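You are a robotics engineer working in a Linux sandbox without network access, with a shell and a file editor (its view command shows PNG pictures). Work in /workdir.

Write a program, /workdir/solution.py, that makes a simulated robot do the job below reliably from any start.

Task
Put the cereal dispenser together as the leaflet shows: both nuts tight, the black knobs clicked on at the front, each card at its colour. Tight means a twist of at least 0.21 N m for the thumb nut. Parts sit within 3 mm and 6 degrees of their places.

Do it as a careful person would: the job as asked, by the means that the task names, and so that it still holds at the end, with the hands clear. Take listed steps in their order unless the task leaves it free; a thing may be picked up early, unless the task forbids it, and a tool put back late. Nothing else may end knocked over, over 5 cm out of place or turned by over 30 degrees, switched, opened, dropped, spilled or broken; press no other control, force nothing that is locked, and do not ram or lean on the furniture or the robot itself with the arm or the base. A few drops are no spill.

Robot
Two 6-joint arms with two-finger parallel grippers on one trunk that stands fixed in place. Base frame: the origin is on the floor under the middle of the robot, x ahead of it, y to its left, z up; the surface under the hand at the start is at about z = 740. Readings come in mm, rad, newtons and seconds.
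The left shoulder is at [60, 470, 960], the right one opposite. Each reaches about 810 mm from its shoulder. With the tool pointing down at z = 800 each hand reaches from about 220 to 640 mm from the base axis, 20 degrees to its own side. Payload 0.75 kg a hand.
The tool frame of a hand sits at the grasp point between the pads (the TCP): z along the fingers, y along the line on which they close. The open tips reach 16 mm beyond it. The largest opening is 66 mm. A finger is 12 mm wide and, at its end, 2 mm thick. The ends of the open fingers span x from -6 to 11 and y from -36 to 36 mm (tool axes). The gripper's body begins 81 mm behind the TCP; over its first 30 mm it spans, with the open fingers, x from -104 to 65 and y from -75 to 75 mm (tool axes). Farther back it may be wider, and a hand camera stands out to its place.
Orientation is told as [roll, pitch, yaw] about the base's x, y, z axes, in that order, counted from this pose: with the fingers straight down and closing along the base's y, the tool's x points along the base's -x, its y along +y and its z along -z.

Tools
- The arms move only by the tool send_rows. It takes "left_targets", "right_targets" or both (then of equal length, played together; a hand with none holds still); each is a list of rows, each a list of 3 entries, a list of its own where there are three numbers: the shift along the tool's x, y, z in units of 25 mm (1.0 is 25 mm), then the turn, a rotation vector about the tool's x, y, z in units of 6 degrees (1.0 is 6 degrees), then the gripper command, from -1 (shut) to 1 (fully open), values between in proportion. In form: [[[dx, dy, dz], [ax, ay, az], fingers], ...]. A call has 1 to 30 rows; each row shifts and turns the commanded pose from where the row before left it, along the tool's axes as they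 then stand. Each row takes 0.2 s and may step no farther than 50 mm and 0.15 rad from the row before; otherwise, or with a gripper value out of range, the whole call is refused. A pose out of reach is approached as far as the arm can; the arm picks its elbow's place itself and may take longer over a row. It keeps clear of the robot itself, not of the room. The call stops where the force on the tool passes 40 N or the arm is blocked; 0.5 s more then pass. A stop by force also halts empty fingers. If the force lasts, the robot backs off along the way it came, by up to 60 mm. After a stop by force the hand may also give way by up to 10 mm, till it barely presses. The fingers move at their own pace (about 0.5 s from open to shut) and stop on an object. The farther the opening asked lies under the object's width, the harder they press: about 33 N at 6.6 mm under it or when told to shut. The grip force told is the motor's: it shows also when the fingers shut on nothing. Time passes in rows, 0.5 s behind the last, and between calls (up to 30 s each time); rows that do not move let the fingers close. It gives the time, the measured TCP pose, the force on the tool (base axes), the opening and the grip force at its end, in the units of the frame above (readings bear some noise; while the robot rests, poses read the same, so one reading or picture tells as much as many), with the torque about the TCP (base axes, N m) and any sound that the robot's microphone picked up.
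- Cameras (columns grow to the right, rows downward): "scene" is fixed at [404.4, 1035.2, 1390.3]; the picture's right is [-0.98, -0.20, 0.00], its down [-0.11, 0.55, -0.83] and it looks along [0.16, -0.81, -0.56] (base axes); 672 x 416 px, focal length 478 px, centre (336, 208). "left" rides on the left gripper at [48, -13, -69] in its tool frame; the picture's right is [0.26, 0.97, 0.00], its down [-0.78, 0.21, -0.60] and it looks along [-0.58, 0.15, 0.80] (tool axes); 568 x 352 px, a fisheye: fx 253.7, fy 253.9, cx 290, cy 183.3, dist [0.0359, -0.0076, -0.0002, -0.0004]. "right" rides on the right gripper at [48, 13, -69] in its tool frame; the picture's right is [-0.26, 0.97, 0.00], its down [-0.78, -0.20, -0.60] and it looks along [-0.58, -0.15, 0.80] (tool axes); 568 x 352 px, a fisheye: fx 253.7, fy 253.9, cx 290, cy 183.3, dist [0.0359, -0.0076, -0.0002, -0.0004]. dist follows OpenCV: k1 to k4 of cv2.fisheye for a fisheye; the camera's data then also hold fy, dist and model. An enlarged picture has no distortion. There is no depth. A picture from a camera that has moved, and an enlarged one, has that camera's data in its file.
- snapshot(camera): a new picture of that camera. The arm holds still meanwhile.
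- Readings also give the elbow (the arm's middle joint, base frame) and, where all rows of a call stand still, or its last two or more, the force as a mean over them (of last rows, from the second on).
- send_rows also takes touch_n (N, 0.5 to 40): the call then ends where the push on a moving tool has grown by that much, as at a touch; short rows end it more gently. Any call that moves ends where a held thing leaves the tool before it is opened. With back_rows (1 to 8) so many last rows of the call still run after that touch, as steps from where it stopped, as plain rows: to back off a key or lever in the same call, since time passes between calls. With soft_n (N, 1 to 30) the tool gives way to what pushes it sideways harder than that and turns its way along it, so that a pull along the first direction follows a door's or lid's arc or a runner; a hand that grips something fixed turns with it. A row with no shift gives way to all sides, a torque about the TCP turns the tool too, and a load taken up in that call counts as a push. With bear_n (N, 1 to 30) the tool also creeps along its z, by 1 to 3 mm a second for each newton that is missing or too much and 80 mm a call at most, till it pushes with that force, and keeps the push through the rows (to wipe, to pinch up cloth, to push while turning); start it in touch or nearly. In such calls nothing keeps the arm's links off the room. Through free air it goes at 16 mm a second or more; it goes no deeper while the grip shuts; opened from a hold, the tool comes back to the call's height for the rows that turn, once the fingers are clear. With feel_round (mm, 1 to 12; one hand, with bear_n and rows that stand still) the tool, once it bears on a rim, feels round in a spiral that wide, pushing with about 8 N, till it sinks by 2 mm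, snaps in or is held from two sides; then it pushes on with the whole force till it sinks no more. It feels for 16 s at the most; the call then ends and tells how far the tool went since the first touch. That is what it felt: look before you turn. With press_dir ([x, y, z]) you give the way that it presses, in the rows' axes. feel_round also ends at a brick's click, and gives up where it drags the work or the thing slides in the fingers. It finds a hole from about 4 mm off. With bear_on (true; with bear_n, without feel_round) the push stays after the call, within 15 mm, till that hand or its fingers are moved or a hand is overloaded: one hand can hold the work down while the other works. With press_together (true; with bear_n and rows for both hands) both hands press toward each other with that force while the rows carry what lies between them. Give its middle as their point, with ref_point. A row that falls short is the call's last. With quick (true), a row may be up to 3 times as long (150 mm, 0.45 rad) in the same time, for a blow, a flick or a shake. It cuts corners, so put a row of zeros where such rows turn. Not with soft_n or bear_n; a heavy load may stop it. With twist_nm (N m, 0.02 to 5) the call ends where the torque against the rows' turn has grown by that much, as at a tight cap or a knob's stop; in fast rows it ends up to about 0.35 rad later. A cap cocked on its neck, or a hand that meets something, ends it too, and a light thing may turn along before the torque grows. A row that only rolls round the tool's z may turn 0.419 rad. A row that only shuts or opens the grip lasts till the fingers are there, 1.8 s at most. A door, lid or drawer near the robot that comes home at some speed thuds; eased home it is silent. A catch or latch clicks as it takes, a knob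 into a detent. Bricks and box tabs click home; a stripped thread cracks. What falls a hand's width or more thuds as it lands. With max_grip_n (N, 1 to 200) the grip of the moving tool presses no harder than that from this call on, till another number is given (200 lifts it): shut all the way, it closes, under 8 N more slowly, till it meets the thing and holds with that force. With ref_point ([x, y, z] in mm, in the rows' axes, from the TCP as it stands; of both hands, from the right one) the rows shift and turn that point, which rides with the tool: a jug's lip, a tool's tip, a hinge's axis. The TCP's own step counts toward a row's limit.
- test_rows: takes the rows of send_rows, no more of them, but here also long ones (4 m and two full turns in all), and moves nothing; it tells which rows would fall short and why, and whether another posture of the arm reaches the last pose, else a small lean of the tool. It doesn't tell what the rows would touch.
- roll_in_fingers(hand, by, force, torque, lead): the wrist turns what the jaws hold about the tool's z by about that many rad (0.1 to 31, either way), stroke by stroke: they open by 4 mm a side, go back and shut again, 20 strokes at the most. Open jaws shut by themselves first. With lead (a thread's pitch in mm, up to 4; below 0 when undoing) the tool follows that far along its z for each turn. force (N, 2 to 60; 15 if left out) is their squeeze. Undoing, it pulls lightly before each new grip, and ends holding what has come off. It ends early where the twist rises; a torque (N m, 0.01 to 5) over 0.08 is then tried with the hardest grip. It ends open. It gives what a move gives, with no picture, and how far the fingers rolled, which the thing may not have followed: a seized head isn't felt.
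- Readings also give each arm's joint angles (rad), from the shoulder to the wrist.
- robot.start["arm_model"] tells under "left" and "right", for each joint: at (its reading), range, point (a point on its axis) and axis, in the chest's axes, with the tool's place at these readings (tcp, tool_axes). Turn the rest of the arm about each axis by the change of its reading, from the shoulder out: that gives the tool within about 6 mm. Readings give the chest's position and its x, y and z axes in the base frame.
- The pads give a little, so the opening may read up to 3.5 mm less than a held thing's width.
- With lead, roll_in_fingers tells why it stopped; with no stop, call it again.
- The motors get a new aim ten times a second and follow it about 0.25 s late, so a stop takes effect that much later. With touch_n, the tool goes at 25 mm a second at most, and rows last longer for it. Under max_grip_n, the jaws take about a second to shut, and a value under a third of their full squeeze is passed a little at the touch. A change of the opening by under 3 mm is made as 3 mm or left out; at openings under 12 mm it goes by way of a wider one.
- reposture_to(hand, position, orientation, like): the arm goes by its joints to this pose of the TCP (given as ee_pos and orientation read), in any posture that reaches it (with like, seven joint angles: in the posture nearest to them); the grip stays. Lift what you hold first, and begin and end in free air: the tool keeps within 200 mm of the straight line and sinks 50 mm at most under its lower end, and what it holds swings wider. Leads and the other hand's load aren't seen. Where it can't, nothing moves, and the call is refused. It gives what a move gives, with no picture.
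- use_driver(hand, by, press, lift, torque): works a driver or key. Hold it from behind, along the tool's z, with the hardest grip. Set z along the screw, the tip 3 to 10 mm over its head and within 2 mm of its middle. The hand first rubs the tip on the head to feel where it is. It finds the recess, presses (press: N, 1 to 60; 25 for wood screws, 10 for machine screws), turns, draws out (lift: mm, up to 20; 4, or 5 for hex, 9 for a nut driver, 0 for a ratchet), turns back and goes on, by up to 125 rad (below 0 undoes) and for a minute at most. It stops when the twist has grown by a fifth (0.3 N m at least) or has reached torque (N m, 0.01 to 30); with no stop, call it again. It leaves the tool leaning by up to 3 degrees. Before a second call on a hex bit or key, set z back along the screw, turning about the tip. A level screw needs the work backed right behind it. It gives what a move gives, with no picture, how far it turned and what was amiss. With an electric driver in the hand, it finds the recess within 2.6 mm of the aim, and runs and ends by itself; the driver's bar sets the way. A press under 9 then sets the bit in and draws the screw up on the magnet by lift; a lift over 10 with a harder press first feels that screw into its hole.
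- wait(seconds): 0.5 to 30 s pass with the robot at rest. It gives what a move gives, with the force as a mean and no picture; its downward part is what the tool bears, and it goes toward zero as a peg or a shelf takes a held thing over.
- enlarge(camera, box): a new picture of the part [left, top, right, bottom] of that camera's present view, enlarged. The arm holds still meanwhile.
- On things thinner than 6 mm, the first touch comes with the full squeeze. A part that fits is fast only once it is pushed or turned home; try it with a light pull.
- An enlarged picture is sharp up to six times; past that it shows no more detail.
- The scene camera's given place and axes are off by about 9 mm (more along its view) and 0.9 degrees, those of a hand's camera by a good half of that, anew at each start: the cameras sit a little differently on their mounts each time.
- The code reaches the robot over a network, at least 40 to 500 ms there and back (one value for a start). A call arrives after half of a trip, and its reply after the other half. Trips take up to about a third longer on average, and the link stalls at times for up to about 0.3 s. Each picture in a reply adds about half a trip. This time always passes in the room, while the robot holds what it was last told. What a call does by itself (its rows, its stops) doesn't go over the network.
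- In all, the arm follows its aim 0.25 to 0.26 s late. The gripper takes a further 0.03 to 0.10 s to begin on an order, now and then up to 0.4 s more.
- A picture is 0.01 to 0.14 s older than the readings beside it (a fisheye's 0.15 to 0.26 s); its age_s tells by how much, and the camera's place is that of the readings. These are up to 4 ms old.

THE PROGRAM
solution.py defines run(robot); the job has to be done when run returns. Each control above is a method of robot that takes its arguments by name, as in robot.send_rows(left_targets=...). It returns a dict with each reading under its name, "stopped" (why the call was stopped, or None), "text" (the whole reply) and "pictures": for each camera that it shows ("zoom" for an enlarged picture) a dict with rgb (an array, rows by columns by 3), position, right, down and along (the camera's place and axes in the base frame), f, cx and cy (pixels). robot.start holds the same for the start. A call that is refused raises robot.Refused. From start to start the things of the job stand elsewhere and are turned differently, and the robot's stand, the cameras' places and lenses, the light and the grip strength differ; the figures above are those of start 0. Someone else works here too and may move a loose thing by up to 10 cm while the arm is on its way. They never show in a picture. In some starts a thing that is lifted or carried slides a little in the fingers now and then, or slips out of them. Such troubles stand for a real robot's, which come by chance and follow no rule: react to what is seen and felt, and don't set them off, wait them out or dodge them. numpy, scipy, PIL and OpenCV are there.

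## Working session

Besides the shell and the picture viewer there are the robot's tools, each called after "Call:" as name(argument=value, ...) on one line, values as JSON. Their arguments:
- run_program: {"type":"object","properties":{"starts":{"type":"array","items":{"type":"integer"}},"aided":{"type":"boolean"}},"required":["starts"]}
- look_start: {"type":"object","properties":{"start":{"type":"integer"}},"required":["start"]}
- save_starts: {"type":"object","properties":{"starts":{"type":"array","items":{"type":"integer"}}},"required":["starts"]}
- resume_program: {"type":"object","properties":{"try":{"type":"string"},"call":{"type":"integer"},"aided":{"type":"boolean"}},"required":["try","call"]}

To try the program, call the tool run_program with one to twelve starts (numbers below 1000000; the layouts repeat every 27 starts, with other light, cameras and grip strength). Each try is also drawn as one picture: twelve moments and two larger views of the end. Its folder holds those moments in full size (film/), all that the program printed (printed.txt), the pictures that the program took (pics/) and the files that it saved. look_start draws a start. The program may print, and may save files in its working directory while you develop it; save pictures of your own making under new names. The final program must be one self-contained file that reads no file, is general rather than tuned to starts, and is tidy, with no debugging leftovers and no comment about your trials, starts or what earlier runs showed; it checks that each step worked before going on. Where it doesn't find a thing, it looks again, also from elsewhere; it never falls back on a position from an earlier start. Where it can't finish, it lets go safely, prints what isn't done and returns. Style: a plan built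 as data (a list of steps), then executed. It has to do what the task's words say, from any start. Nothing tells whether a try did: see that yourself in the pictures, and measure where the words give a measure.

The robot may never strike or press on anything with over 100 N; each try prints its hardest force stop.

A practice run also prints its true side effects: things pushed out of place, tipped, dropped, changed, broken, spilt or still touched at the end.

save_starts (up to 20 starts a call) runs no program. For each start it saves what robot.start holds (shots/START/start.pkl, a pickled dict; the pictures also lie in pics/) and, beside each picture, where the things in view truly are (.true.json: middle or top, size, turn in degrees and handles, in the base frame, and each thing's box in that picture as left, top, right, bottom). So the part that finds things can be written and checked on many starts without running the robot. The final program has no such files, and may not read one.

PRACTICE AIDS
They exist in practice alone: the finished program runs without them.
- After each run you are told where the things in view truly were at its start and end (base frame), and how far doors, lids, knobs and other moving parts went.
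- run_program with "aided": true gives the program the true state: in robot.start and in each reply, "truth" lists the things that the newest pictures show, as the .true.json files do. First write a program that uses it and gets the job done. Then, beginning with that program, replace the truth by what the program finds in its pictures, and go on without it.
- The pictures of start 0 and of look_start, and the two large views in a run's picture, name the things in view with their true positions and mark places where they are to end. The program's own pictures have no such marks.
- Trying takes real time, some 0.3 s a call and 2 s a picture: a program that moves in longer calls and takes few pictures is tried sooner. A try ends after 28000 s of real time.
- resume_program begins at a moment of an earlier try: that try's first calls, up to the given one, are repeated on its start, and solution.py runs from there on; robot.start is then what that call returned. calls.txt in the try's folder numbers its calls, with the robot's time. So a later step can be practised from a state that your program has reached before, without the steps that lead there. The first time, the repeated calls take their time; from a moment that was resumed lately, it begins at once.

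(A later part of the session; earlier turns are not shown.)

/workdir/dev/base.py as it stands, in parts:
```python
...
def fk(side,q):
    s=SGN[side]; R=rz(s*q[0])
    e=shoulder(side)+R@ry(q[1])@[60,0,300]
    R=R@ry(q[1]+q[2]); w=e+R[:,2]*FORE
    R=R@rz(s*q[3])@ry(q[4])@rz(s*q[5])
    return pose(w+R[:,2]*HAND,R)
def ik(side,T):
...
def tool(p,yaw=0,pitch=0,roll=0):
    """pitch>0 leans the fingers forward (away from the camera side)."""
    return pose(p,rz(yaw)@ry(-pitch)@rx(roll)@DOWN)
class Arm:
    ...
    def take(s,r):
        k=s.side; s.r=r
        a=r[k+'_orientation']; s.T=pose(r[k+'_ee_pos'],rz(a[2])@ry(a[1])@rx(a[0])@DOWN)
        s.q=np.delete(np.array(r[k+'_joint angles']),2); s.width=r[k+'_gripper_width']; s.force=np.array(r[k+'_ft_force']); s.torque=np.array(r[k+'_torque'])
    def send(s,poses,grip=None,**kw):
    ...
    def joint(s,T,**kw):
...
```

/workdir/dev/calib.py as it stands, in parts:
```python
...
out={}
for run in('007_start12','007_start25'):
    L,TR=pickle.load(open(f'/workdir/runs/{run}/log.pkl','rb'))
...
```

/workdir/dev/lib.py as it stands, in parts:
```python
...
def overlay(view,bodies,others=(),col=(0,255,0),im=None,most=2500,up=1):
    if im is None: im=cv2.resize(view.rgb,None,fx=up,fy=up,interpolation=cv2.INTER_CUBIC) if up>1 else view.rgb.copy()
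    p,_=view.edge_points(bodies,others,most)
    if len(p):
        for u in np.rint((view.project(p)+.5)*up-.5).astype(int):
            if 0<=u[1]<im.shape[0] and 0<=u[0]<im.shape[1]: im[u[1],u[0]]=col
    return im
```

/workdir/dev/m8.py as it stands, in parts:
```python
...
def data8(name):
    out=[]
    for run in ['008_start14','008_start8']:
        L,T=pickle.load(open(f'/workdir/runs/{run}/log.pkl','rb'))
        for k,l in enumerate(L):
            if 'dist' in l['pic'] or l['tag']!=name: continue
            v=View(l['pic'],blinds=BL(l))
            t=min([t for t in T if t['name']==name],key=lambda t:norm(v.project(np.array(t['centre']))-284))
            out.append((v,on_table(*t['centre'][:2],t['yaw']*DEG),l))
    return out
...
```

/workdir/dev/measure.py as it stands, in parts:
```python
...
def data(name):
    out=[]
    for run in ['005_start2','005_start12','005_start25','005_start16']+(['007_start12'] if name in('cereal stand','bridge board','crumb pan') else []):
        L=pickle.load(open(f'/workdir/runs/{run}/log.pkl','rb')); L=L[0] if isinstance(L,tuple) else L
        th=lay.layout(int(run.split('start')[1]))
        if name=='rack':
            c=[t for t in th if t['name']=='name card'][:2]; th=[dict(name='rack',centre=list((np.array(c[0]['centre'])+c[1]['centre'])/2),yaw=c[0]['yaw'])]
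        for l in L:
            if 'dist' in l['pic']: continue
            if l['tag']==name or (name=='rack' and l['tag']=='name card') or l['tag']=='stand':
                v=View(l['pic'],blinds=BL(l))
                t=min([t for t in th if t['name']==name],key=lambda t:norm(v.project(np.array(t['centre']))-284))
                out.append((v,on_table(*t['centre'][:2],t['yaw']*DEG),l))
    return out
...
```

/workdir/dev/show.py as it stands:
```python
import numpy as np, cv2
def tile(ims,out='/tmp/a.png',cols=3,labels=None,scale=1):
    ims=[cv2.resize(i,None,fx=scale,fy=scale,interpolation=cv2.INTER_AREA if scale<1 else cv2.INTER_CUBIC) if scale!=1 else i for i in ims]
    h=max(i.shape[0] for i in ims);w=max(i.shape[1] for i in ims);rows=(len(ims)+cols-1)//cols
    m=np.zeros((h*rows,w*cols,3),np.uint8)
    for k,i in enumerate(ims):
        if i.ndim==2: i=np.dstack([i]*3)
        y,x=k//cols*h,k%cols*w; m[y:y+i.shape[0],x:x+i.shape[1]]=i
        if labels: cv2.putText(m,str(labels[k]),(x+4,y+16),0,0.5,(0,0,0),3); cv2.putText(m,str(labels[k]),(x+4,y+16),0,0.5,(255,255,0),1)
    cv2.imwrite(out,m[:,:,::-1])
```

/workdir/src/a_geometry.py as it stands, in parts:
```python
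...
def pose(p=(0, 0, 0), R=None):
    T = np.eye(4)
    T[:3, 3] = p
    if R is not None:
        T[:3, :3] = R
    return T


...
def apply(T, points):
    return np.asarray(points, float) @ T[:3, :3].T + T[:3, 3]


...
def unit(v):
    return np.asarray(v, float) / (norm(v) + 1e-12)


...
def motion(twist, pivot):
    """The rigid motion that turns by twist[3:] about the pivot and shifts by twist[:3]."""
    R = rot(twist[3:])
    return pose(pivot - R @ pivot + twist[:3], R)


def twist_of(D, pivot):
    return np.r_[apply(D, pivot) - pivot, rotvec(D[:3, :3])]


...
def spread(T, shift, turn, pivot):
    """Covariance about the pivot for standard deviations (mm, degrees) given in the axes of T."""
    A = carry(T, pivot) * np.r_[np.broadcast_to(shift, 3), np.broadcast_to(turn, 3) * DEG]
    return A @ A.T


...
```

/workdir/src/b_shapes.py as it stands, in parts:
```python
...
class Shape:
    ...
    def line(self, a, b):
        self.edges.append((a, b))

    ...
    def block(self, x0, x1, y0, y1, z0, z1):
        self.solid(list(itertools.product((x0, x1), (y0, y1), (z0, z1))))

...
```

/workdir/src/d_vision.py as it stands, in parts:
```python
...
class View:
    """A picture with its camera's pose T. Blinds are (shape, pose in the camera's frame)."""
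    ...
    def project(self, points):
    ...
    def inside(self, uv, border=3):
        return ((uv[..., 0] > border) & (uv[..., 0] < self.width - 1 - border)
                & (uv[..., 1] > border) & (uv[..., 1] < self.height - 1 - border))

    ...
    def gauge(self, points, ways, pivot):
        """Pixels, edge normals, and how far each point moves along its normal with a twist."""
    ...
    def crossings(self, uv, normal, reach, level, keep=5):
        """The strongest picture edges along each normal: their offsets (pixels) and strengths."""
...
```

View /tmp/a.png

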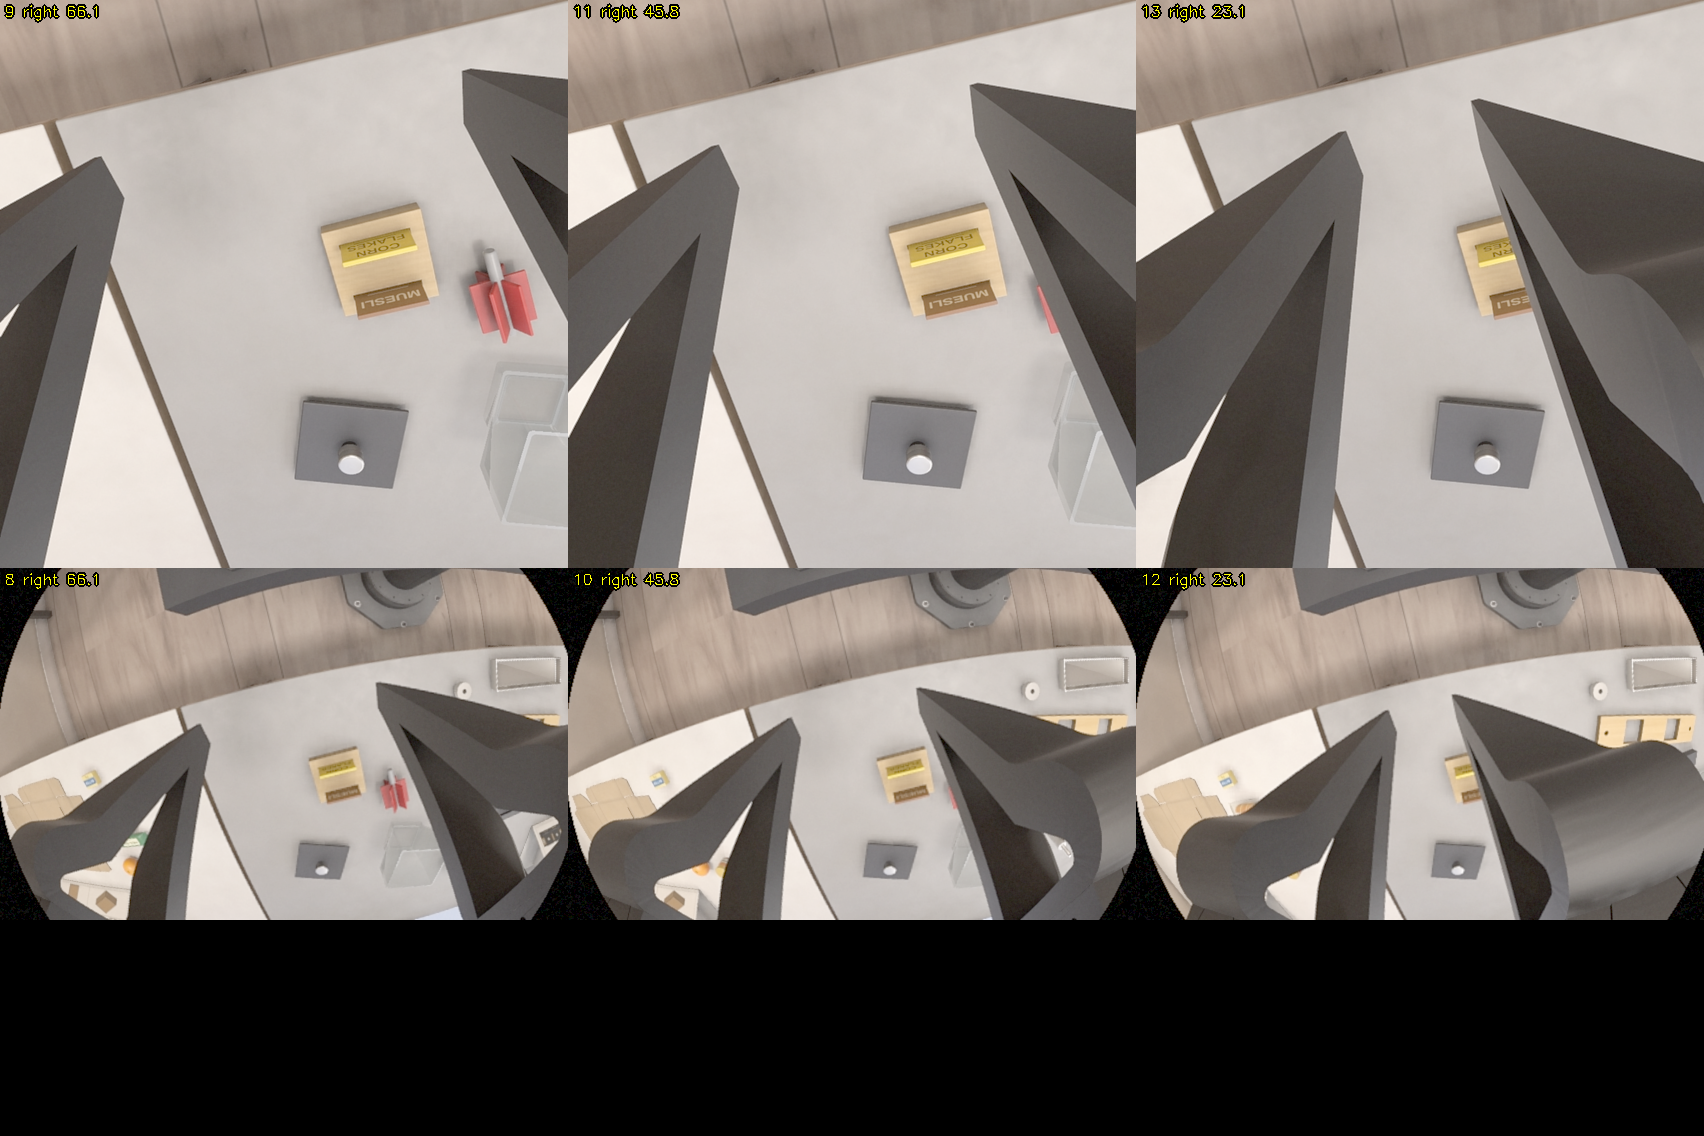

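View /tmp/b.png

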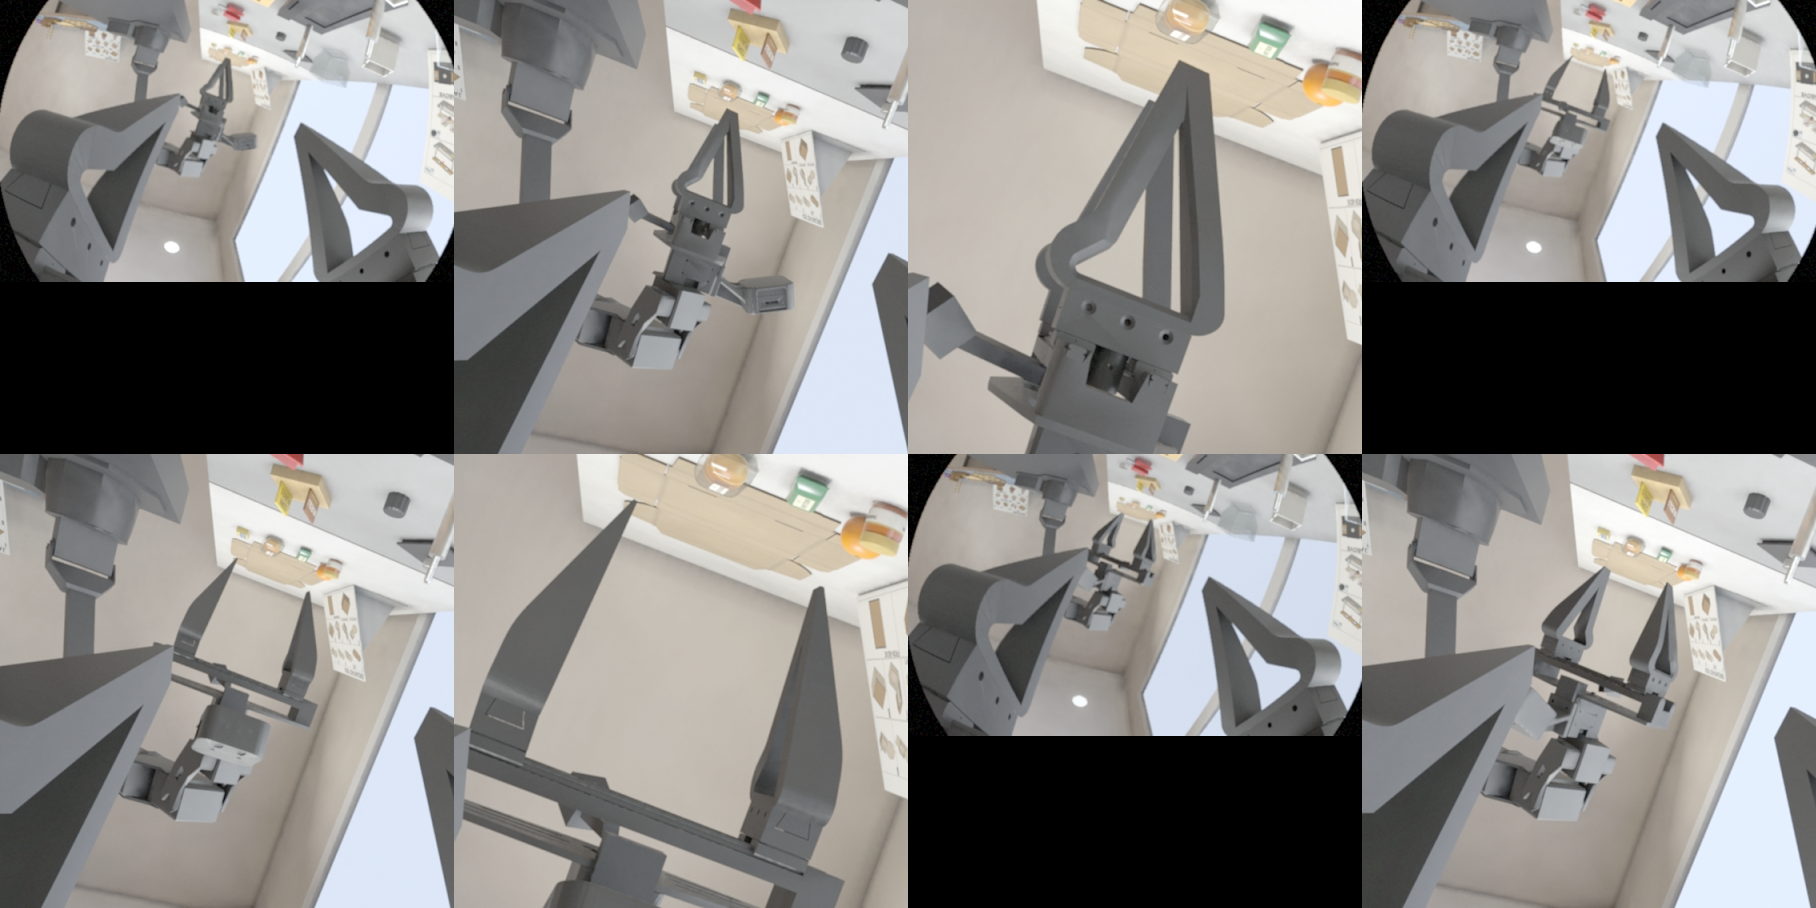

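```bash
cd /workdir/dev && cat > fing.py <<'E'
from measure import *
from scipy.optimize import least_squares
L,_=pickle.load(open(f'/workdir/runs/008_start14/log.pkl','rb'))
V={k:View(L[k]['pic']) for k in(9,11,13)}
for k in V: V[k].T=inv(L[k]['T'])@V[k].told
pts={'A':{9:[(101,157),(463,71)],11:[(150,146),(403,86)],13:[(207,132),(336,101)]},
     'B':{9:[(124,198),(464,124)],11:[(171,188),(407,135)],13:[(226,175),(344,146)]},
     'C':{9:[(77,246),(512,156)],11:[(132,235),(442,171)],13:[(198,221),(367,190)]}}
def res(x):
    r=[]
    for i,n in enumerate('ABC'):
        for k,uv in pts[n].items():
            for s,u in zip((-1,1),uv):
                P=np.array([x[3*i],x[9]+s*(L[k]['width']/2+x[3*i+1]),x[3*i+2]]); r+=list(V[k].project(rot(x[10:13])@P)-u)
    return np.r_[r,x[10:13]*100]
s=least_squares(res,np.r_[6,0,16,-6,0,16,0,0,0,0,0,0,0.]); print(s.x,np.abs(s.fun).max())
print(V[9].T)
E
python fing.py
```

```text
[10.3   0.39 11.87  0.8   0.05 11.6   3.52  2.24 -5.86  1.02 -0.01  0.    0.01] 3.166504727402412
[[ -0.26  -0.78  -0.58  47.61]
 [  0.97  -0.21  -0.15  13.29]
 [ -0.    -0.6    0.8  -69.45]
 [  0.     0.     0.     1.  ]]
```

```bash
cd /workdir/dev && cat > fing2.py <<'E'
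from measure import *
def finger(p,w):
    s=Shape()
    for k in(-1,1):
        P=lambda n,z=None:np.array([p[n+'x'],k*(w/2+p[n+'y']),p[n+'z'] if z is None else z])
        A,B,C=P('A'),P('B'),P('C'); A2,B2,C1,C2=P('a',-25),P('b',-45),P('c',-45),P('d',-25)
        for a,b in((A,B),(A,A2),(B,B2),(C,C1),(C,C2)): s.line(a,b)
        O,O2=P('O'),P('o',-25)
        if k*SIDE[0]>0: s.line(O,O2)
    s.block(0,1,0,1,-500,-499)
    return s
SIDE=[1]
p0=dict(Ax=10.3,Ay=0,Az=12,Bx=.8,By=0,Bz=12,Cx=3.5,Cy=0,Cz=-3,ax=22,ay=0,bx=-8,by=0,cx=-2,cy=0,dx=12,dy=0,Ox=10.3,Oy=1.5,Oz=12,ox=22,oy=12)
if __name__=='__main__':
  L,_=pickle.load(open(f'/workdir/runs/008_start14/log.pkl','rb'))
  ims=[]
  # back-project picture points onto inner face planes
  def hit(k,uv,s):
    v=View(L[k]['pic']); T=inv(L[k]['T'])@v.told; d=T[:3,:3]@[(uv[0]-v.picture['cx'])/v.f,(uv[1]-v.picture['cy'])/v.f,1]
    y=1.0+s*L[k]['width']/2; return T[:3,3]+d*(y-T[1,3])/d[1]
  for name,k,uv in(('A',9,(101,157)),('A',13,(207,132)),('B',9,(124,198)),('B',13,(226,175)),('C',9,(77,246)),('C',13,(198,221)),('b',9,(44,567)),('b',11,(110,567)),('b',13,(195,567)),('a',9,(0,213)),('a',11,(0,232)),('a',13,(0,255)),('c',11,(66,567)),('c',13,(157,567)),('c',9,(0,520)),('d',11,(0,393)),('d',13,(50,457)),('d',9,(0,330))):
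    print(name,k,hit(k,uv,-1))
E
python fing2.py; python - <<'E'
import pickle,sys,numpy as np,cv2
sys.path.insert(0,'/workdir/dev')
from show import tile
L,_=pickle.load(open(f'/workdir/runs/008_start14/log.pkl','rb'))
tile([(255*(np.clip(L[k]['pic']['rgb']/110.,0,1))**.8).astype(np.uint8) for k in(11,13,15,3,5,7)],'/tmp/a.png',3)
E
```

```text
A 9 [ 10.52 -32.05  12.02]
A 13 [ 10.96 -10.55  10.63]
B 9 [  0.75 -32.05  12.06]
B 13 [  0.77 -10.55  11.81]
C 9 [  5.9  -32.05  -8.52]
C 13 [  7.24 -10.55 -10.86]
b 9 [-11.96 -32.05 -47.09]
b 11 [ -9.81 -21.9  -48.6 ]
b 13 [ -7.1  -10.55 -50.49]
a 9 [ 19.83 -32.05 -17.72]
a 11 [ 24.83 -21.9  -30.87]
a 13 [ 31.22 -10.55 -44.66]
c 11 [ -1.91 -21.9  -51.06]
c 13 [  1.16 -10.55 -53.06]
c 9 [ -2.   -32.05 -45.77]
d 11 [ 15.45 -21.9  -42.93]
d 13 [ 19.44 -10.55 -52.38]
d 9 [ 10.64 -32.05 -29.53]
```

View /tmp/a.png

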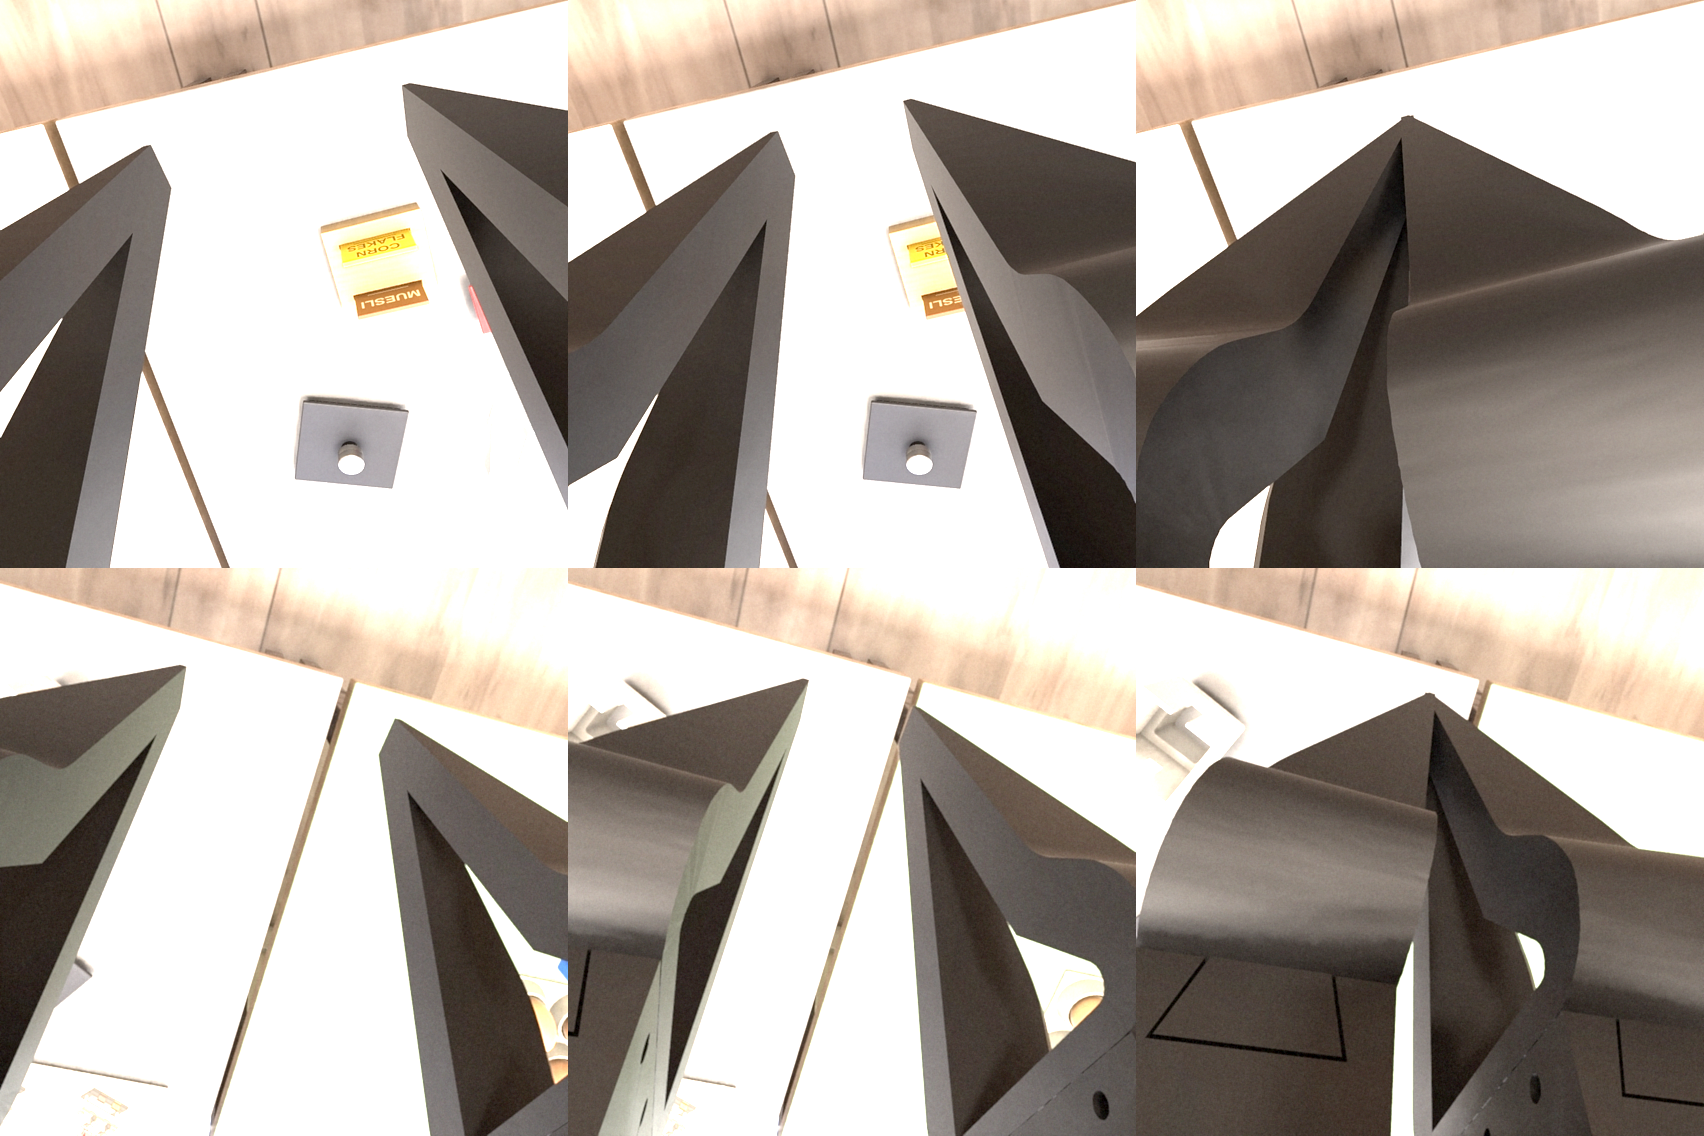

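```bash
cd /workdir/dev && cat > fing3.py <<'E'
from measure import *
from scipy.optimize import least_squares
L,_=pickle.load(open(f'/workdir/runs/008_start14/log.pkl','rb'))
V={k:View(L[k]['pic']) for k in(9,11,13,15)}
for k in V: V[k].T=inv(L[k]['T'])@V[k].told
pts={'A':[(9,-1,101,157),(9,1,463,71),(11,-1,150,146),(11,1,403,86),(13,-1,209,132),(13,1,336,101)],
     'B':[(9,-1,124,198),(9,1,464,124),(11,-1,171,188),(11,1,407,135),(13,-1,226,175),(13,1,345,149)],
     'C':[(9,-1,77,246),(9,1,512,156),(11,-1,132,235),(11,1,442,171),(13,-1,198,221),(13,1,365,186)],
     'O':[(9,1,471,69),(11,1,410,83),(13,1,343,99),(15,1,277,116)],
     'd':[(13,-1,50,457),(13,1,474,401),(15,-1,188,440)],
     'a':[(13,-1,36,332),(13,1,447,270),(15,-1,163,320)]}
lines={('B','b'):[(9,-1,44,567),(11,-1,110,567),(13,-1,195,567),(11,1,567,508),(13,1,482,567),(9,1,567,321)],
       ('C','c'):[(11,-1,66,567),(13,-1,157,567),(9,-1,0,520),(11,1,567,447),(13,1,490,567),(9,1,567,245)],
       ('O','o'):[(11,1,567,110),(13,1,567,162),(9,1,567,79),(15,1,500,228),(15,-1,0,316),(13,-1,0,253),(11,-1,0,232)]}
names='ABCOdabco'
def res(x):
    X=dict(zip(names,x[:27].reshape(9,3))); r=[]
    pr=lambda n,k,s:V[k].project(rot(x[28:31])@np.array([X[n][0],x[27]+s*(L[k]['width']/2+X[n][1]),X[n][2]]))
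    for n,l in pts.items():
        for k,s,*u in l: r+=list(pr(n,k,s)-u)
    for (a,b),l in lines.items():
        for k,s,*u in l:
            A,B=pr(a,k,s),pr(b,k,s); d=unit(B-A); r.append(d[0]*(u[1]-A[1])-d[1]*(u[0]-A[0]))
        r.append((X[b][2]+40)*10)
    return np.r_[r,x[28:31]*100]
x0=np.r_[10,0,12, 1,0,12, 3.5,2,-6, 10,1.5,12, 10,6,-40, 20,6,-40, -10,6,-40, -5,6,-40, 20,15,-40, 1,0,0,0.]
s=least_squares(res,x0); print(dict(zip(names,s.x[:27].reshape(9,3).round(1).tolist())),s.x[27:],np.abs(s.fun).max(),[L[k]['width'] for k in V])
E
python fing3.py
```

```text
{'A': [10.5, 0.2, 11.4], 'B': [0.8, -0.0, 11.5], 'C': [4.2, 1.9, -6.6], 'O': [11.2, 1.2, 10.4], 'd': [13.2, 5.3, -48.8], 'a': [20.1, 5.6, -42.0], 'b': [-17.6, 4.8, -40.0], 'c': [-6.6, 4.6, -40.0], 'o': [22.0, 20.9, -40.0]} [ 1.22 -0.    0.    0.01] 6.8079331065669635 [66.1, 45.8, 23.1, 0.0]
```

```bash
cd /workdir/dev && cat > fing4.py <<'E'
from measure import *
def segs(p,w):
    out=[]
    for k in(-1,1):
        P=lambda x,z,t=0:np.array([x,k*(w/2+p['y0']+p['sl']*(p['zt']-z)/50+t),z])
        A,B,C=P(p['Ax'],p['zt']),P(p['Bx'],p['zt']+p['dz']),P(p['Cx'],p['Cz'])
        out+=[(A,B),(A,P(p['ax'],-36)),(B,P(p['bx'],-50)),(C,P(p['cx'],-50)),(C,P(p['dx'],-42)),(P(p['Ax'],p['zt'],p['t0']),P(p['ax'],-36,p['t1']))]
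    return np.array(out)
p=dict(y0=0,sl=4.6,zt=11.5,dz=0,Ax=10.5,Bx=.8,Cx=4.2,Cz=-6.6,ax=19,bx=-19,cx=-8.5,dx=12,t0=1.2,t1=14)
def shape(p,w,eye):
    s=Shape(); S=segs(p,w)
    for i,(a,b) in enumerate(S):
        k=-1 if i<6 else 1
        if i%6==5 or i%6==1 or (k*(a[1]-eye[1])>-2): s.line(a,b)
    s.block(0,1,0,1,-500,-499); return s
groups=[]
for run in('008_start14','008_start8','007_start12','007_start25'):
    L,_=pickle.load(open(f'/workdir/runs/{run}/log.pkl','rb'))
    for side in('left','right'):
        g=[]
        for l in L:
            if l['tag']=='fingers' and l['side']==side and l['width']>30:
                v=View(l['pic']); v.T=inv(l['T'])@v.told; g.append((v,l['width']))
        if g: groups.append([g,np.eye(4),run+side])
c=np.zeros(3)
for G_ in groups:
    v,w=G_[0][0]; best=None
    for k in range(8):
        T=pose(np.random.default_rng(k).normal(size=3)*3*(k>0))
        r=fit([v],[(shape(p,w,v.T[:3,3]),T)],c,spread(v.T,5,.6,c))
        if best is None or r.match>best[0]: best=(r.match,r.move@T)
    G_[1]=best[1]; print(G_[2],len(G_[0]),round(best[0],2),twist_of(best[1],c))
keys=list(p)
for it in range(12):
    n=len(keys); H=np.eye(n+6*len(groups))*1e-3; g=np.zeros(len(H)); ms=[]
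    for gi,G_ in enumerate(groups):
        T=G_[1]; idx=np.r_[np.arange(n),n+6*gi+np.arange(6)]
        pr=np.r_[[1/25]*3,[1/(.5*DEG)**2]*3]; H[idx[n:],idx[n:]]+=pr; g[idx[n:]]-=pr*twist_of(T,G_[0][0][0].T[:3,3])*[0,0,0,1,1,1]+pr*twist_of(T,c)*[1,1,1,0,0,0]
        for v,w in G_[0]:
            S=segs(p,w); dS=[(segs({**p,k:p[k]+.01},w)-S)/.01 for k in keys]
            e=np.repeat(np.arange(12),[6,25,25,25,25,25]*2); fr=np.concatenate([(np.arange(m)+.5)/m for m in[6,25,25,25,25,25]*2])[:,None]
            P=apply(T,S[e,0]*(1-fr)+S[e,1]*fr); uv,nn,J=v.gauge(P,S[e,1]-S[e,0],c)
            Jp=np.array([((x[e,0]*(1-fr)+x[e,1]*fr)*J[:,:3]).sum(1) for x in dS]).T
            off,st=v.crossings(uv,nn,24,0); px=norm(J[:,:3],axis=1); wd=np.hypot(.7,px*max(.1,1.0*.7**it))
            wt=(st*np.exp(-.5*(off/wd[:,None])**2))**2; tot=wt.sum(1); pull=(wt*off).sum(1)/(tot+1e-9); wt=tot/(tot+.05)/np.hypot(.7,.1*px)**2*.2*v.inside(uv)
            A=np.c_[Jp,J]; H[np.ix_(idx,idx)]+=(A.T*wt)@A; g[idx]+=(A.T*wt)@pull; ms.append(tot[v.inside(uv)].mean())
    d=np.linalg.solve(H,g)
    for k,x in zip(keys,d): p[k]+=x
    for gi,G_ in enumerate(groups): G_[1]=motion(d[n+6*gi:n+6*gi+6],c)@G_[1]
print({k:round(float(x),2) for k,x in p.items()},np.mean(ms))
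for G_ in groups: t=twist_of(G_[1],c); print(G_[2],t[:3],t[3:]/DEG)
ims=[overlay(v,[(shape(p,w,v.T[:3,3]),G_[1])],im=(255*(v.rgb/255.)**.5).astype(np.uint8),most=400) for G_ in groups[:3] for v,w in G_[0][1:4:2]]
tile(ims,'/tmp/a.png',3)
res=[]
for s in range(40):
    st=pickle.load(open(f'/workdir/shots/{s}/start.pkl','rb'))
    for side in('left','right'):
        a=st[side+'_orientation']; Tt=pose(st[side+'_ee_pos'],rz(a[2])@ry(a[1])@rx(a[0])@np.diag([-1,1,-1]))
        v=View(st['pictures'][side]); v.T=inv(Tt)@v.told; best=None
        for k in range(4):
            T=pose(np.random.default_rng(k).normal(size=3)*3*(k>0))
            r=fit([v],[(shape(p,st[side+'_gripper_width'],v.T[:3,3]),T)],c,spread(v.T,5,.5,c))
            if best is None or r.match>best[0]: best=(r.match,r.move@T)
        res.append(np.r_[twist_of(best[1],c)*np.r_[1,1,1,[1/DEG]*3],best[0]])
res=np.array(res); print(np.median(res[::2],0),np.median(res[1::2],0),res.std(0),np.percentile(res[:,6],[0,10,50]),np.abs(res-np.median(res,0)).max(0))
E
python fing4.py
```

```text
008_start14left 4 0.62 [-10.67   2.05  19.42  -0.     0.01  -0.  ]
008_start14right 4 0.6 [ 0.03  1.08  2.37 -0.01  0.03  0.01]
008_start8left 4 0.62 [-0.98 -2.97 12.22  0.01  0.03 -0.  ]
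008_start8right 4 0.61 [-1.82  4.09 12.35 -0.01  0.02  0.01]
007_start12left 3 0.6 [-4.78  4.69 14.55 -0.    0.02 -0.01]
007_start12right 3 0.59 [-5.52 -2.08  3.56  0.    0.02  0.01]
007_start25left 3 0.62 [-0.99  0.01  7.68  0.01  0.02 -0.01]
007_start25right 3 0.63 [-6.2   3.97  2.63  0.01  0.02 -0.01]
{'y0': 0.3, 'sl': 4.81, 'zt': 19.57, 'dz': 0.08, 'Ax': 6.37, 'Bx': -3.69, 'Cx': 0.01, 'Cz': 1.54, 'ax': 17.15, 'bx': -28.44, 'cx': -18.29, 'dx': 8.62, 't0': 1.41, 't1': 20.54} 0.660584800654827
008_start14left [-6.7   2.3  10.37] [-0.31 -0.87  0.2 ]
008_start14right [ 3.92  0.96 -7.29] [-0.29  0.23  0.46]
008_start8left [ 2.75 -3.06  2.7 ] [ 0.06  0.35 -0.46]
008_start8right [2.07 3.63 3.29] [-0.74 -0.19  0.01]
007_start12left [-1.08  4.43  5.33] [-0.28 -0.26 -0.85]
007_start12right [-1.52 -2.28 -6.1 ] [0.47 0.01 0.19]
007_start25left [ 2.83  0.12 -1.65] [ 0.4   0.02 -0.65]
007_start25right [-2.26  3.72 -6.65] [ 0.79 -0.3  -0.65]
[ 0.15 -0.25 -1.28  0.09 -0.14  0.    0.85] [ 2.47  1.47 -3.69  0.12 -0.03  0.03  0.84] [4.25 2.95 5.06 0.28 0.23 0.29 0.05] [0.5  0.8  0.85] [13.19  9.45 12.56  0.64  0.72  0.91  0.34]
```

View /tmp/a.png

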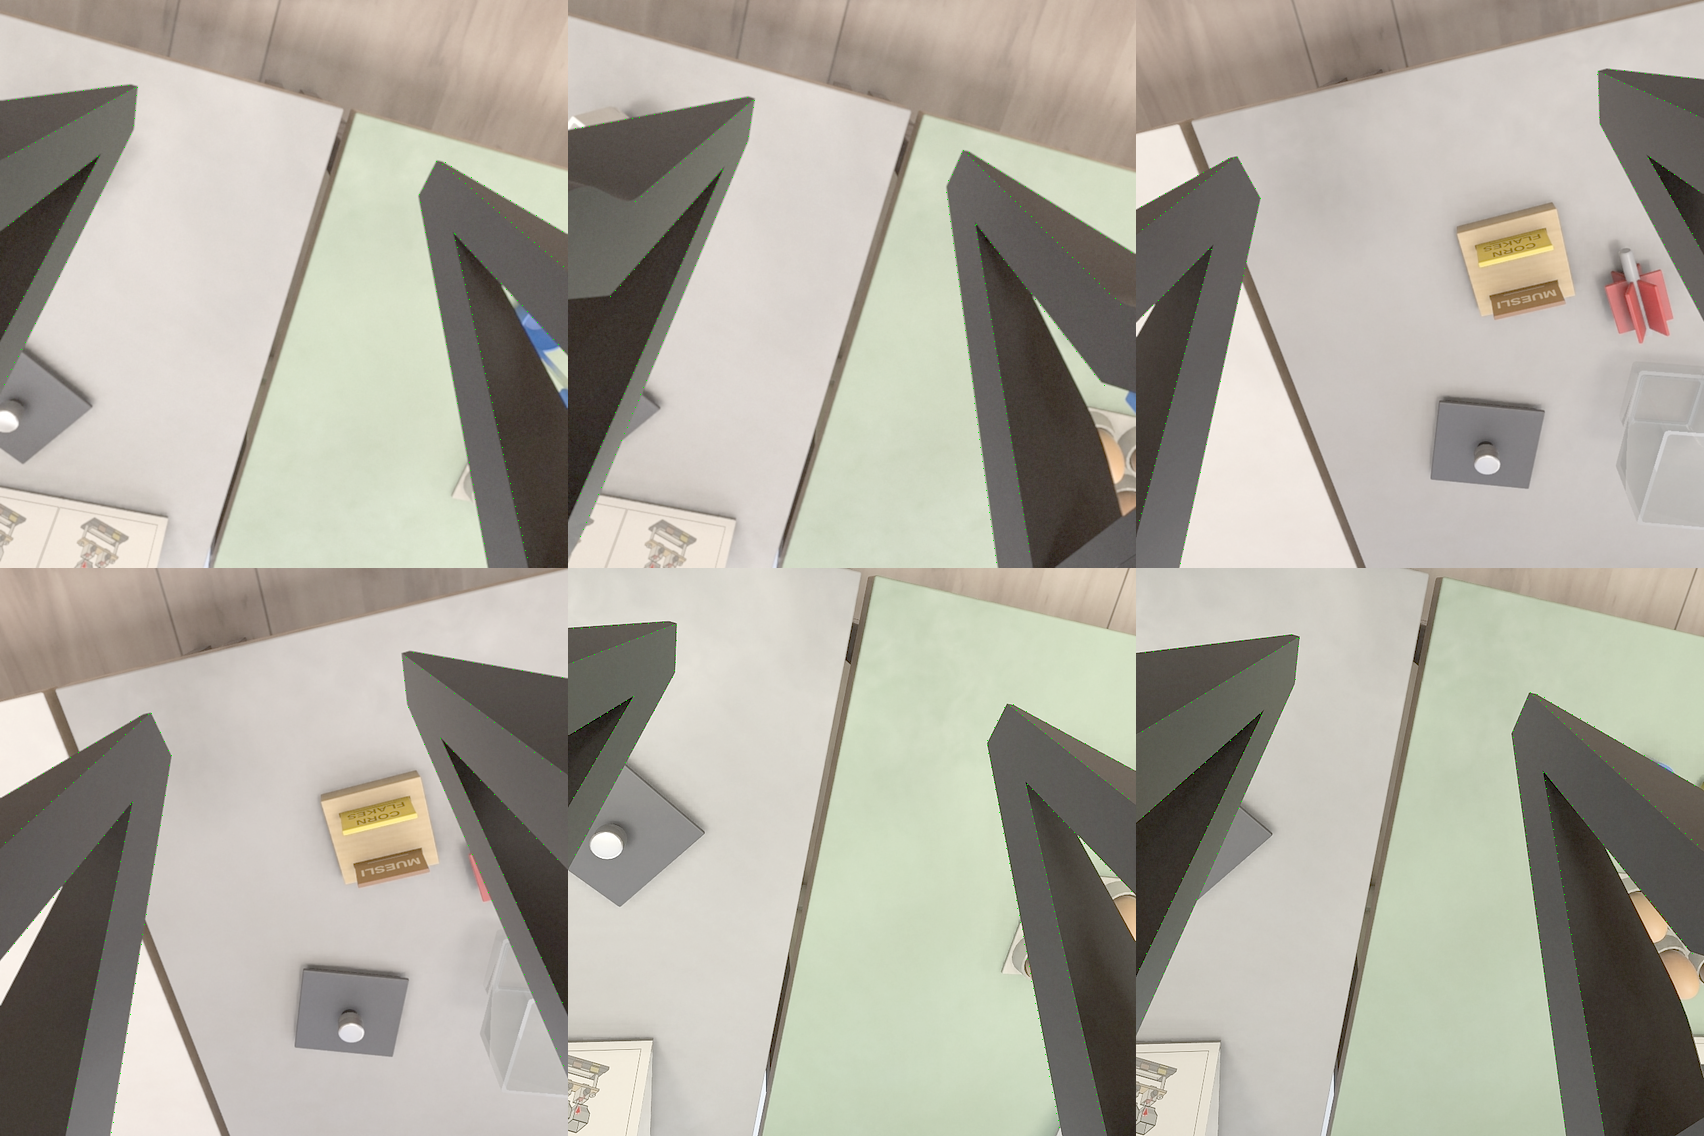

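```bash
cd /workdir && cat > solution.py <<'E'
import sys; sys.path.insert(0,'/workdir/dev')
from base import *
def run(robot):
    A={k:Arm(robot,k) for k in('left','right')}
    L,R=A['left'],A['right']; log=[]
    L.joint(tool([300,470,1050]))
    a=R
    def rec(tag): log.append(dict(tag=tag,aim=ik(a.side,a.cmd),q=a.q.copy(),T=a.T.copy(),cmd=a.cmd.copy(),F=a.force.copy(),M=a.torque.copy(),t=a.r['time']))
    for p,yaw,pitch in(([400,-90,930],.8,.1),([330,-330,930],0.,0.5)):
        T=tool(p,yaw,pitch); a.joint(T); rec('arrive')
        for k in range(2): a.take(robot.wait(seconds=.5)); rec('wait')
        q0=ik(a.side,T)
        for d in list(np.arange(0,.045,.004))+list(np.arange(.04,-.045,-.004))+list(np.arange(-.04,.02,.004)):
            a.send([fk(a.side,q0+d*np.array([1,1,-1,1.5,1.5,1.5]))]); rec('step')
        for k in range(2): a.take(robot.wait(seconds=1)); rec('wait')
    o=a.r['right_orientation']; p=a.r['right_ee_pos']
    r=robot.reposture_to(hand='right',position=[400,-90,950],orientation=[0,0,0.8],like=a.r['right_joint angles']); print(r['text'][:400])
    a.take(r); a.cmd=tool([400,-90,950],.8); rec('repost'); a.take(robot.wait(seconds=1)); rec('wait')
    for d in(.04,-.04,.04):
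        q0=ik(a.side,tool([400,-90,950],.8)); a.line(fk(a.side,q0+d*np.array([1,1,-1,1.5,1.5,1.5])),step=10); rec('swing'); a.take(robot.wait(seconds=1)); rec('wait')
    pickle.dump(log,open('log.pkl','wb'))
E
```

```text
(no output)
```

Call:
run_program(starts=[12,16,25])

```text
start 12: the program ran to its end; ended at 115 s after 117 calls; force stops 0; side effects: none; picture: runs/009_start12/film.png
truly, at the start (base frame, mm): cereal stand middle [478.0, -21.0, 806.0], turned -88.0 degrees; crumb pan middle [281.0, -30.0, 749.0], turned -87.0 degrees; bridge board middle [361.0, -20.0, 746.0], turned -90.0 degrees; cereal chute middle [434.0, 191.0, 782.0], turned -86.0 degrees; paddle wheel middle [301.0, 215.0, 760.0], turned -75.0 degrees; cereal hopper middle [555.0, 230.0, 789.0], turned -115.0 degrees; hopper lid middle [313.0, 354.0, 756.0], turned 156.0 degrees; cereal chute middle [622.0, -3.0, 782.0], turned -59.0 degrees; paddle wheel middle [310.0, -257.0, 760.0], turned -110.0 degrees; cereal hopper middle [664.0, -247.0, 789.0], turned 153.0 degrees; hopper lid middle [627.0, -460.0, 756.0], turned 151.0 degrees; name card middle [344.0, -432.0, 766.0], turned -63.0 degrees; name card middle [387.0, -410.0, 766.0], turned -63.0 degrees; thumb nut middle [276.0, 109.0, 747.0], turned -110.0 degrees; wheel knob middle [440.0, 278.0, 751.0], turned -76.0 degrees; thumb nut middle [266.0, -338.0, 747.0], turned -15.0 degrees
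truly, at the end (base frame, mm): cereal stand middle [478.0, -21.0, 806.0], turned -88.0 degrees; crumb pan middle [281.0, -30.0, 749.0], turned -87.0 degrees; bridge board middle [361.0, -20.0, 746.0], turned -90.0 degrees; cereal chute middle [434.0, 191.0, 782.0], turned -86.0 degrees; paddle wheel middle [301.0, 215.0, 760.0], turned -75.0 degrees; cereal hopper middle [555.0, 230.0, 789.0], turned -115.0 degrees; hopper lid middle [313.0, 354.0, 756.0], turned 156.0 degrees; cereal chute middle [622.0, -3.0, 782.0], turned -59.0 degrees; paddle wheel middle [310.0, -257.0, 760.0], turned -110.0 degrees; cereal hopper middle [664.0, -247.0, 789.0], turned 153.0 degrees; hopper lid middle [627.0, -460.0, 756.0], turned 151.0 degrees; name card middle [344.0, -432.0, 766.0], turned -63.0 degrees; name card middle [387.0, -410.0, 766.0], turned -63.0 degrees; thumb nut middle [276.0, 109.0, 747.0], turned -110.0 degrees; wheel knob middle [440.0, 278.0, 751.0], turned -76.0 degrees; thumb nut middle [266.0, -338.0, 747.0], turned -15.0 degrees
time: 103.2
left_ee_pos: [300.2, 470.5, 1044.5]
left_orientation: [-0.021, 0.015, -0.002]
left_ft_force: [10.4, -0.5, 4.3]
left_torque: [0.06, 0.33, 0.0]
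left_gripper_width: 66.0
left_grasp_force: 0.1
left_joint angles: [-0.019, -0.38, 0.0, 2.005, 0.019, 1.534, -0.023]
left_elbow: [4.0, 469.0, 1260.8]
right_ee_pos: [399.7, -93.4, 943.2]
right_orientation: [-0.004, 0.014, 0.791]
right_ft_force: [-1

start 16: the program ran to its end; ended at 112 s after 117 calls; force stops 0; side effects: none; picture: runs/009_start16/film.png
truly, at the start (base frame, mm): cereal stand middle [485.0, 80.0, 806.0], turned -90.0 degrees; crumb pan middle [261.0, 73.0, 749.0], turned -91.0 degrees; bridge board middle [352.0, 75.0, 746.0], turned -94.0 degrees; cereal chute middle [640.0, 101.0, 782.0], turned -136.0 degrees; paddle wheel middle [371.0, 263.0, 760.0], turned -90.0 degrees; cereal hopper middle [540.0, 312.0, 789.0], turned -97.0 degrees; hopper lid middle [487.0, 446.0, 756.0], turned -67.0 degrees; cereal chute middle [640.0, -13.0, 782.0], turned -125.0 degrees; paddle wheel middle [343.0, -134.0, 760.0], turned -92.0 degrees; cereal hopper middle [615.0, -169.0, 789.0], turned 125.0 degrees; hopper lid middle [569.0, -355.0, 756.0], turned -114.0 degrees; name card middle [320.0, -331.0, 766.0], turned -91.0 degrees; name card middle [368.0, -332.0, 766.0], turned -91.0 degrees; thumb nut middle [256.0, 260.0, 747.0], turned -112.0 degrees; wheel knob middle [360.0, 346.0, 751.0], turned 160.0 degrees; thumb nut middle [250.0, -124.0, 747.0], turned -97.0 degrees
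truly, at the end (base frame, mm): cereal stand middle [485.0, 80.0, 806.0], turned -90.0 degrees; crumb pan middle [261.0, 73.0, 749.0], turned -91.0 degrees; bridge board middle [352.0, 75.0, 746.0], turned -94.0 degrees; cereal chute middle [640.0, 101.0, 782.0], turned -136.0 degrees; paddle wheel middle [371.0, 263.0, 760.0], turned -90.0 degrees; cereal hopper middle [540.0, 312.0, 789.0], turned -97.0 degrees; hopper lid middle [487.0, 446.0, 756.0], turned -67.0 degrees; cereal chute middle [640.0, -13.0, 782.0], turned -125.0 degrees; paddle wheel middle [343.0, -134.0, 760.0], turned -92.0 degrees; cereal hopper middle [615.0, -169.0, 789.0], turned 125.0 degrees; hopper lid middle [569.0, -355.0, 756.0], turned -114.0 degrees; name card middle [320.0, -331.0, 766.0], turned -91.0 degrees; name card middle [368.0, -332.0, 766.0], turned -91.0 degrees; thumb nut middle [256.0, 260.0, 747.0], turned -112.0 degrees; wheel knob middle [360.0, 346.0, 751.0], turned 160.0 degrees; thumb nut middle [250.0, -124.0, 747.0], turned -97.0 degrees
time: 100.1
left_ee_pos: [302.4, 469.8, 1048.3]
left_orientation: [-0.01, 0.005, 0.0]
left_ft_force: [10.0, -0.8, 4.5]
left_torque: [0.05, -0.18, 0.02]
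left_gripper_width: 66.0
left_grasp_force: 0.0
left_joint angles: [-0.007, -0.38, 0.0, 1.993, 0.01, 1.534, -0.009]
left_elbow: [4.2, 470.0, 1261.0]
right_ee_pos: [399.1, -93.3, 941.9]
right_orientation: [-0.002, 0.017, 0.791]
right_ft_force: [-13.6

start 25: the program ran to its end; ended at 131 s after 117 calls; force stops 0; side effects: none; picture: runs/009_start25/film.png
truly, at the start (base frame, mm): cereal stand middle [476.0, -27.0, 806.0], turned -92.0 degrees; crumb pan middle [274.0, -30.0, 749.0], turned -92.0 degrees; bridge board middle [355.0, -7.0, 746.0], turned -89.0 degrees; cereal chute middle [285.0, 343.0, 782.0], turned -27.0 degrees; paddle wheel middle [343.0, 236.0, 760.0], turned -84.0 degrees; cereal hopper middle [545.0, 289.0, 789.0], turned -7.0 degrees; hopper lid middle [514.0, 459.0, 756.0], turned 169.0 degrees; cereal chute middle [356.0, -324.0, 782.0], turned -89.0 degrees; paddle wheel middle [420.0, -224.0, 760.0], turned -105.0 degrees; cereal hopper middle [651.0, -184.0, 789.0], turned 121.0 degrees; hopper lid middle [586.0, -399.0, 756.0], turned -137.0 degrees; name card middle [273.0, -410.0, 766.0], turned -93.0 degrees; name card middle [321.0, -413.0, 766.0], turned -93.0 degrees; thumb nut middle [283.0, 122.0, 747.0], turned -111.0 degrees; wheel knob middle [522.0, 180.0, 751.0], turned -54.0 degrees; thumb nut middle [255.0, -161.0, 747.0], turned -88.0 degrees
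truly, at the end (base frame, mm): cereal stand middle [476.0, -27.0, 806.0], turned -92.0 degrees; crumb pan middle [274.0, -30.0, 749.0], turned -92.0 degrees; bridge board middle [355.0, -7.0, 746.0], turned -89.0 degrees; cereal chute middle [285.0, 343.0, 782.0], turned -27.0 degrees; paddle wheel middle [343.0, 236.0, 760.0], turned -84.0 degrees; cereal hopper middle [545.0, 289.0, 789.0], turned -7.0 degrees; hopper lid middle [514.0, 459.0, 756.0], turned 169.0 degrees; cereal chute middle [356.0, -324.0, 782.0], turned -89.0 degrees; paddle wheel middle [420.0, -224.0, 760.0], turned -105.0 degrees; cereal hopper middle [651.0, -184.0, 789.0], turned 121.0 degrees; hopper lid middle [586.0, -399.0, 756.0], turned -137.0 degrees; name card middle [273.0, -410.0, 766.0], turned -93.0 degrees; name card middle [321.0, -413.0, 766.0], turned -93.0 degrees; thumb nut middle [283.0, 122.0, 747.0], turned -111.0 degrees; wheel knob middle [522.0, 180.0, 751.0], turned -54.0 degrees; thumb nut middle [255.0, -161.0, 747.0], turned -88.0 degrees
time: 117.8
left_ee_pos: [302.7, 469.4, 1047.8]
left_orientation: [-0.014, 0.009, 0.002]
left_ft_force: [9.1, -0.6, 1.8]
left_torque: [0.07, -0.28, 0.03]
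left_gripper_width: 65.9
left_grasp_force: 0.0
left_joint angles: [-0.009, -0.377, 0.0, 1.993, 0.014, 1.536, -0.009]
left_elbow: [5.1, 469.9, 1261.1]
right_ee_pos: [399.7, -93.8, 943.2]
right_orientation: [-0.002, 0.016, 0.793]
right_ft_force: [-
```

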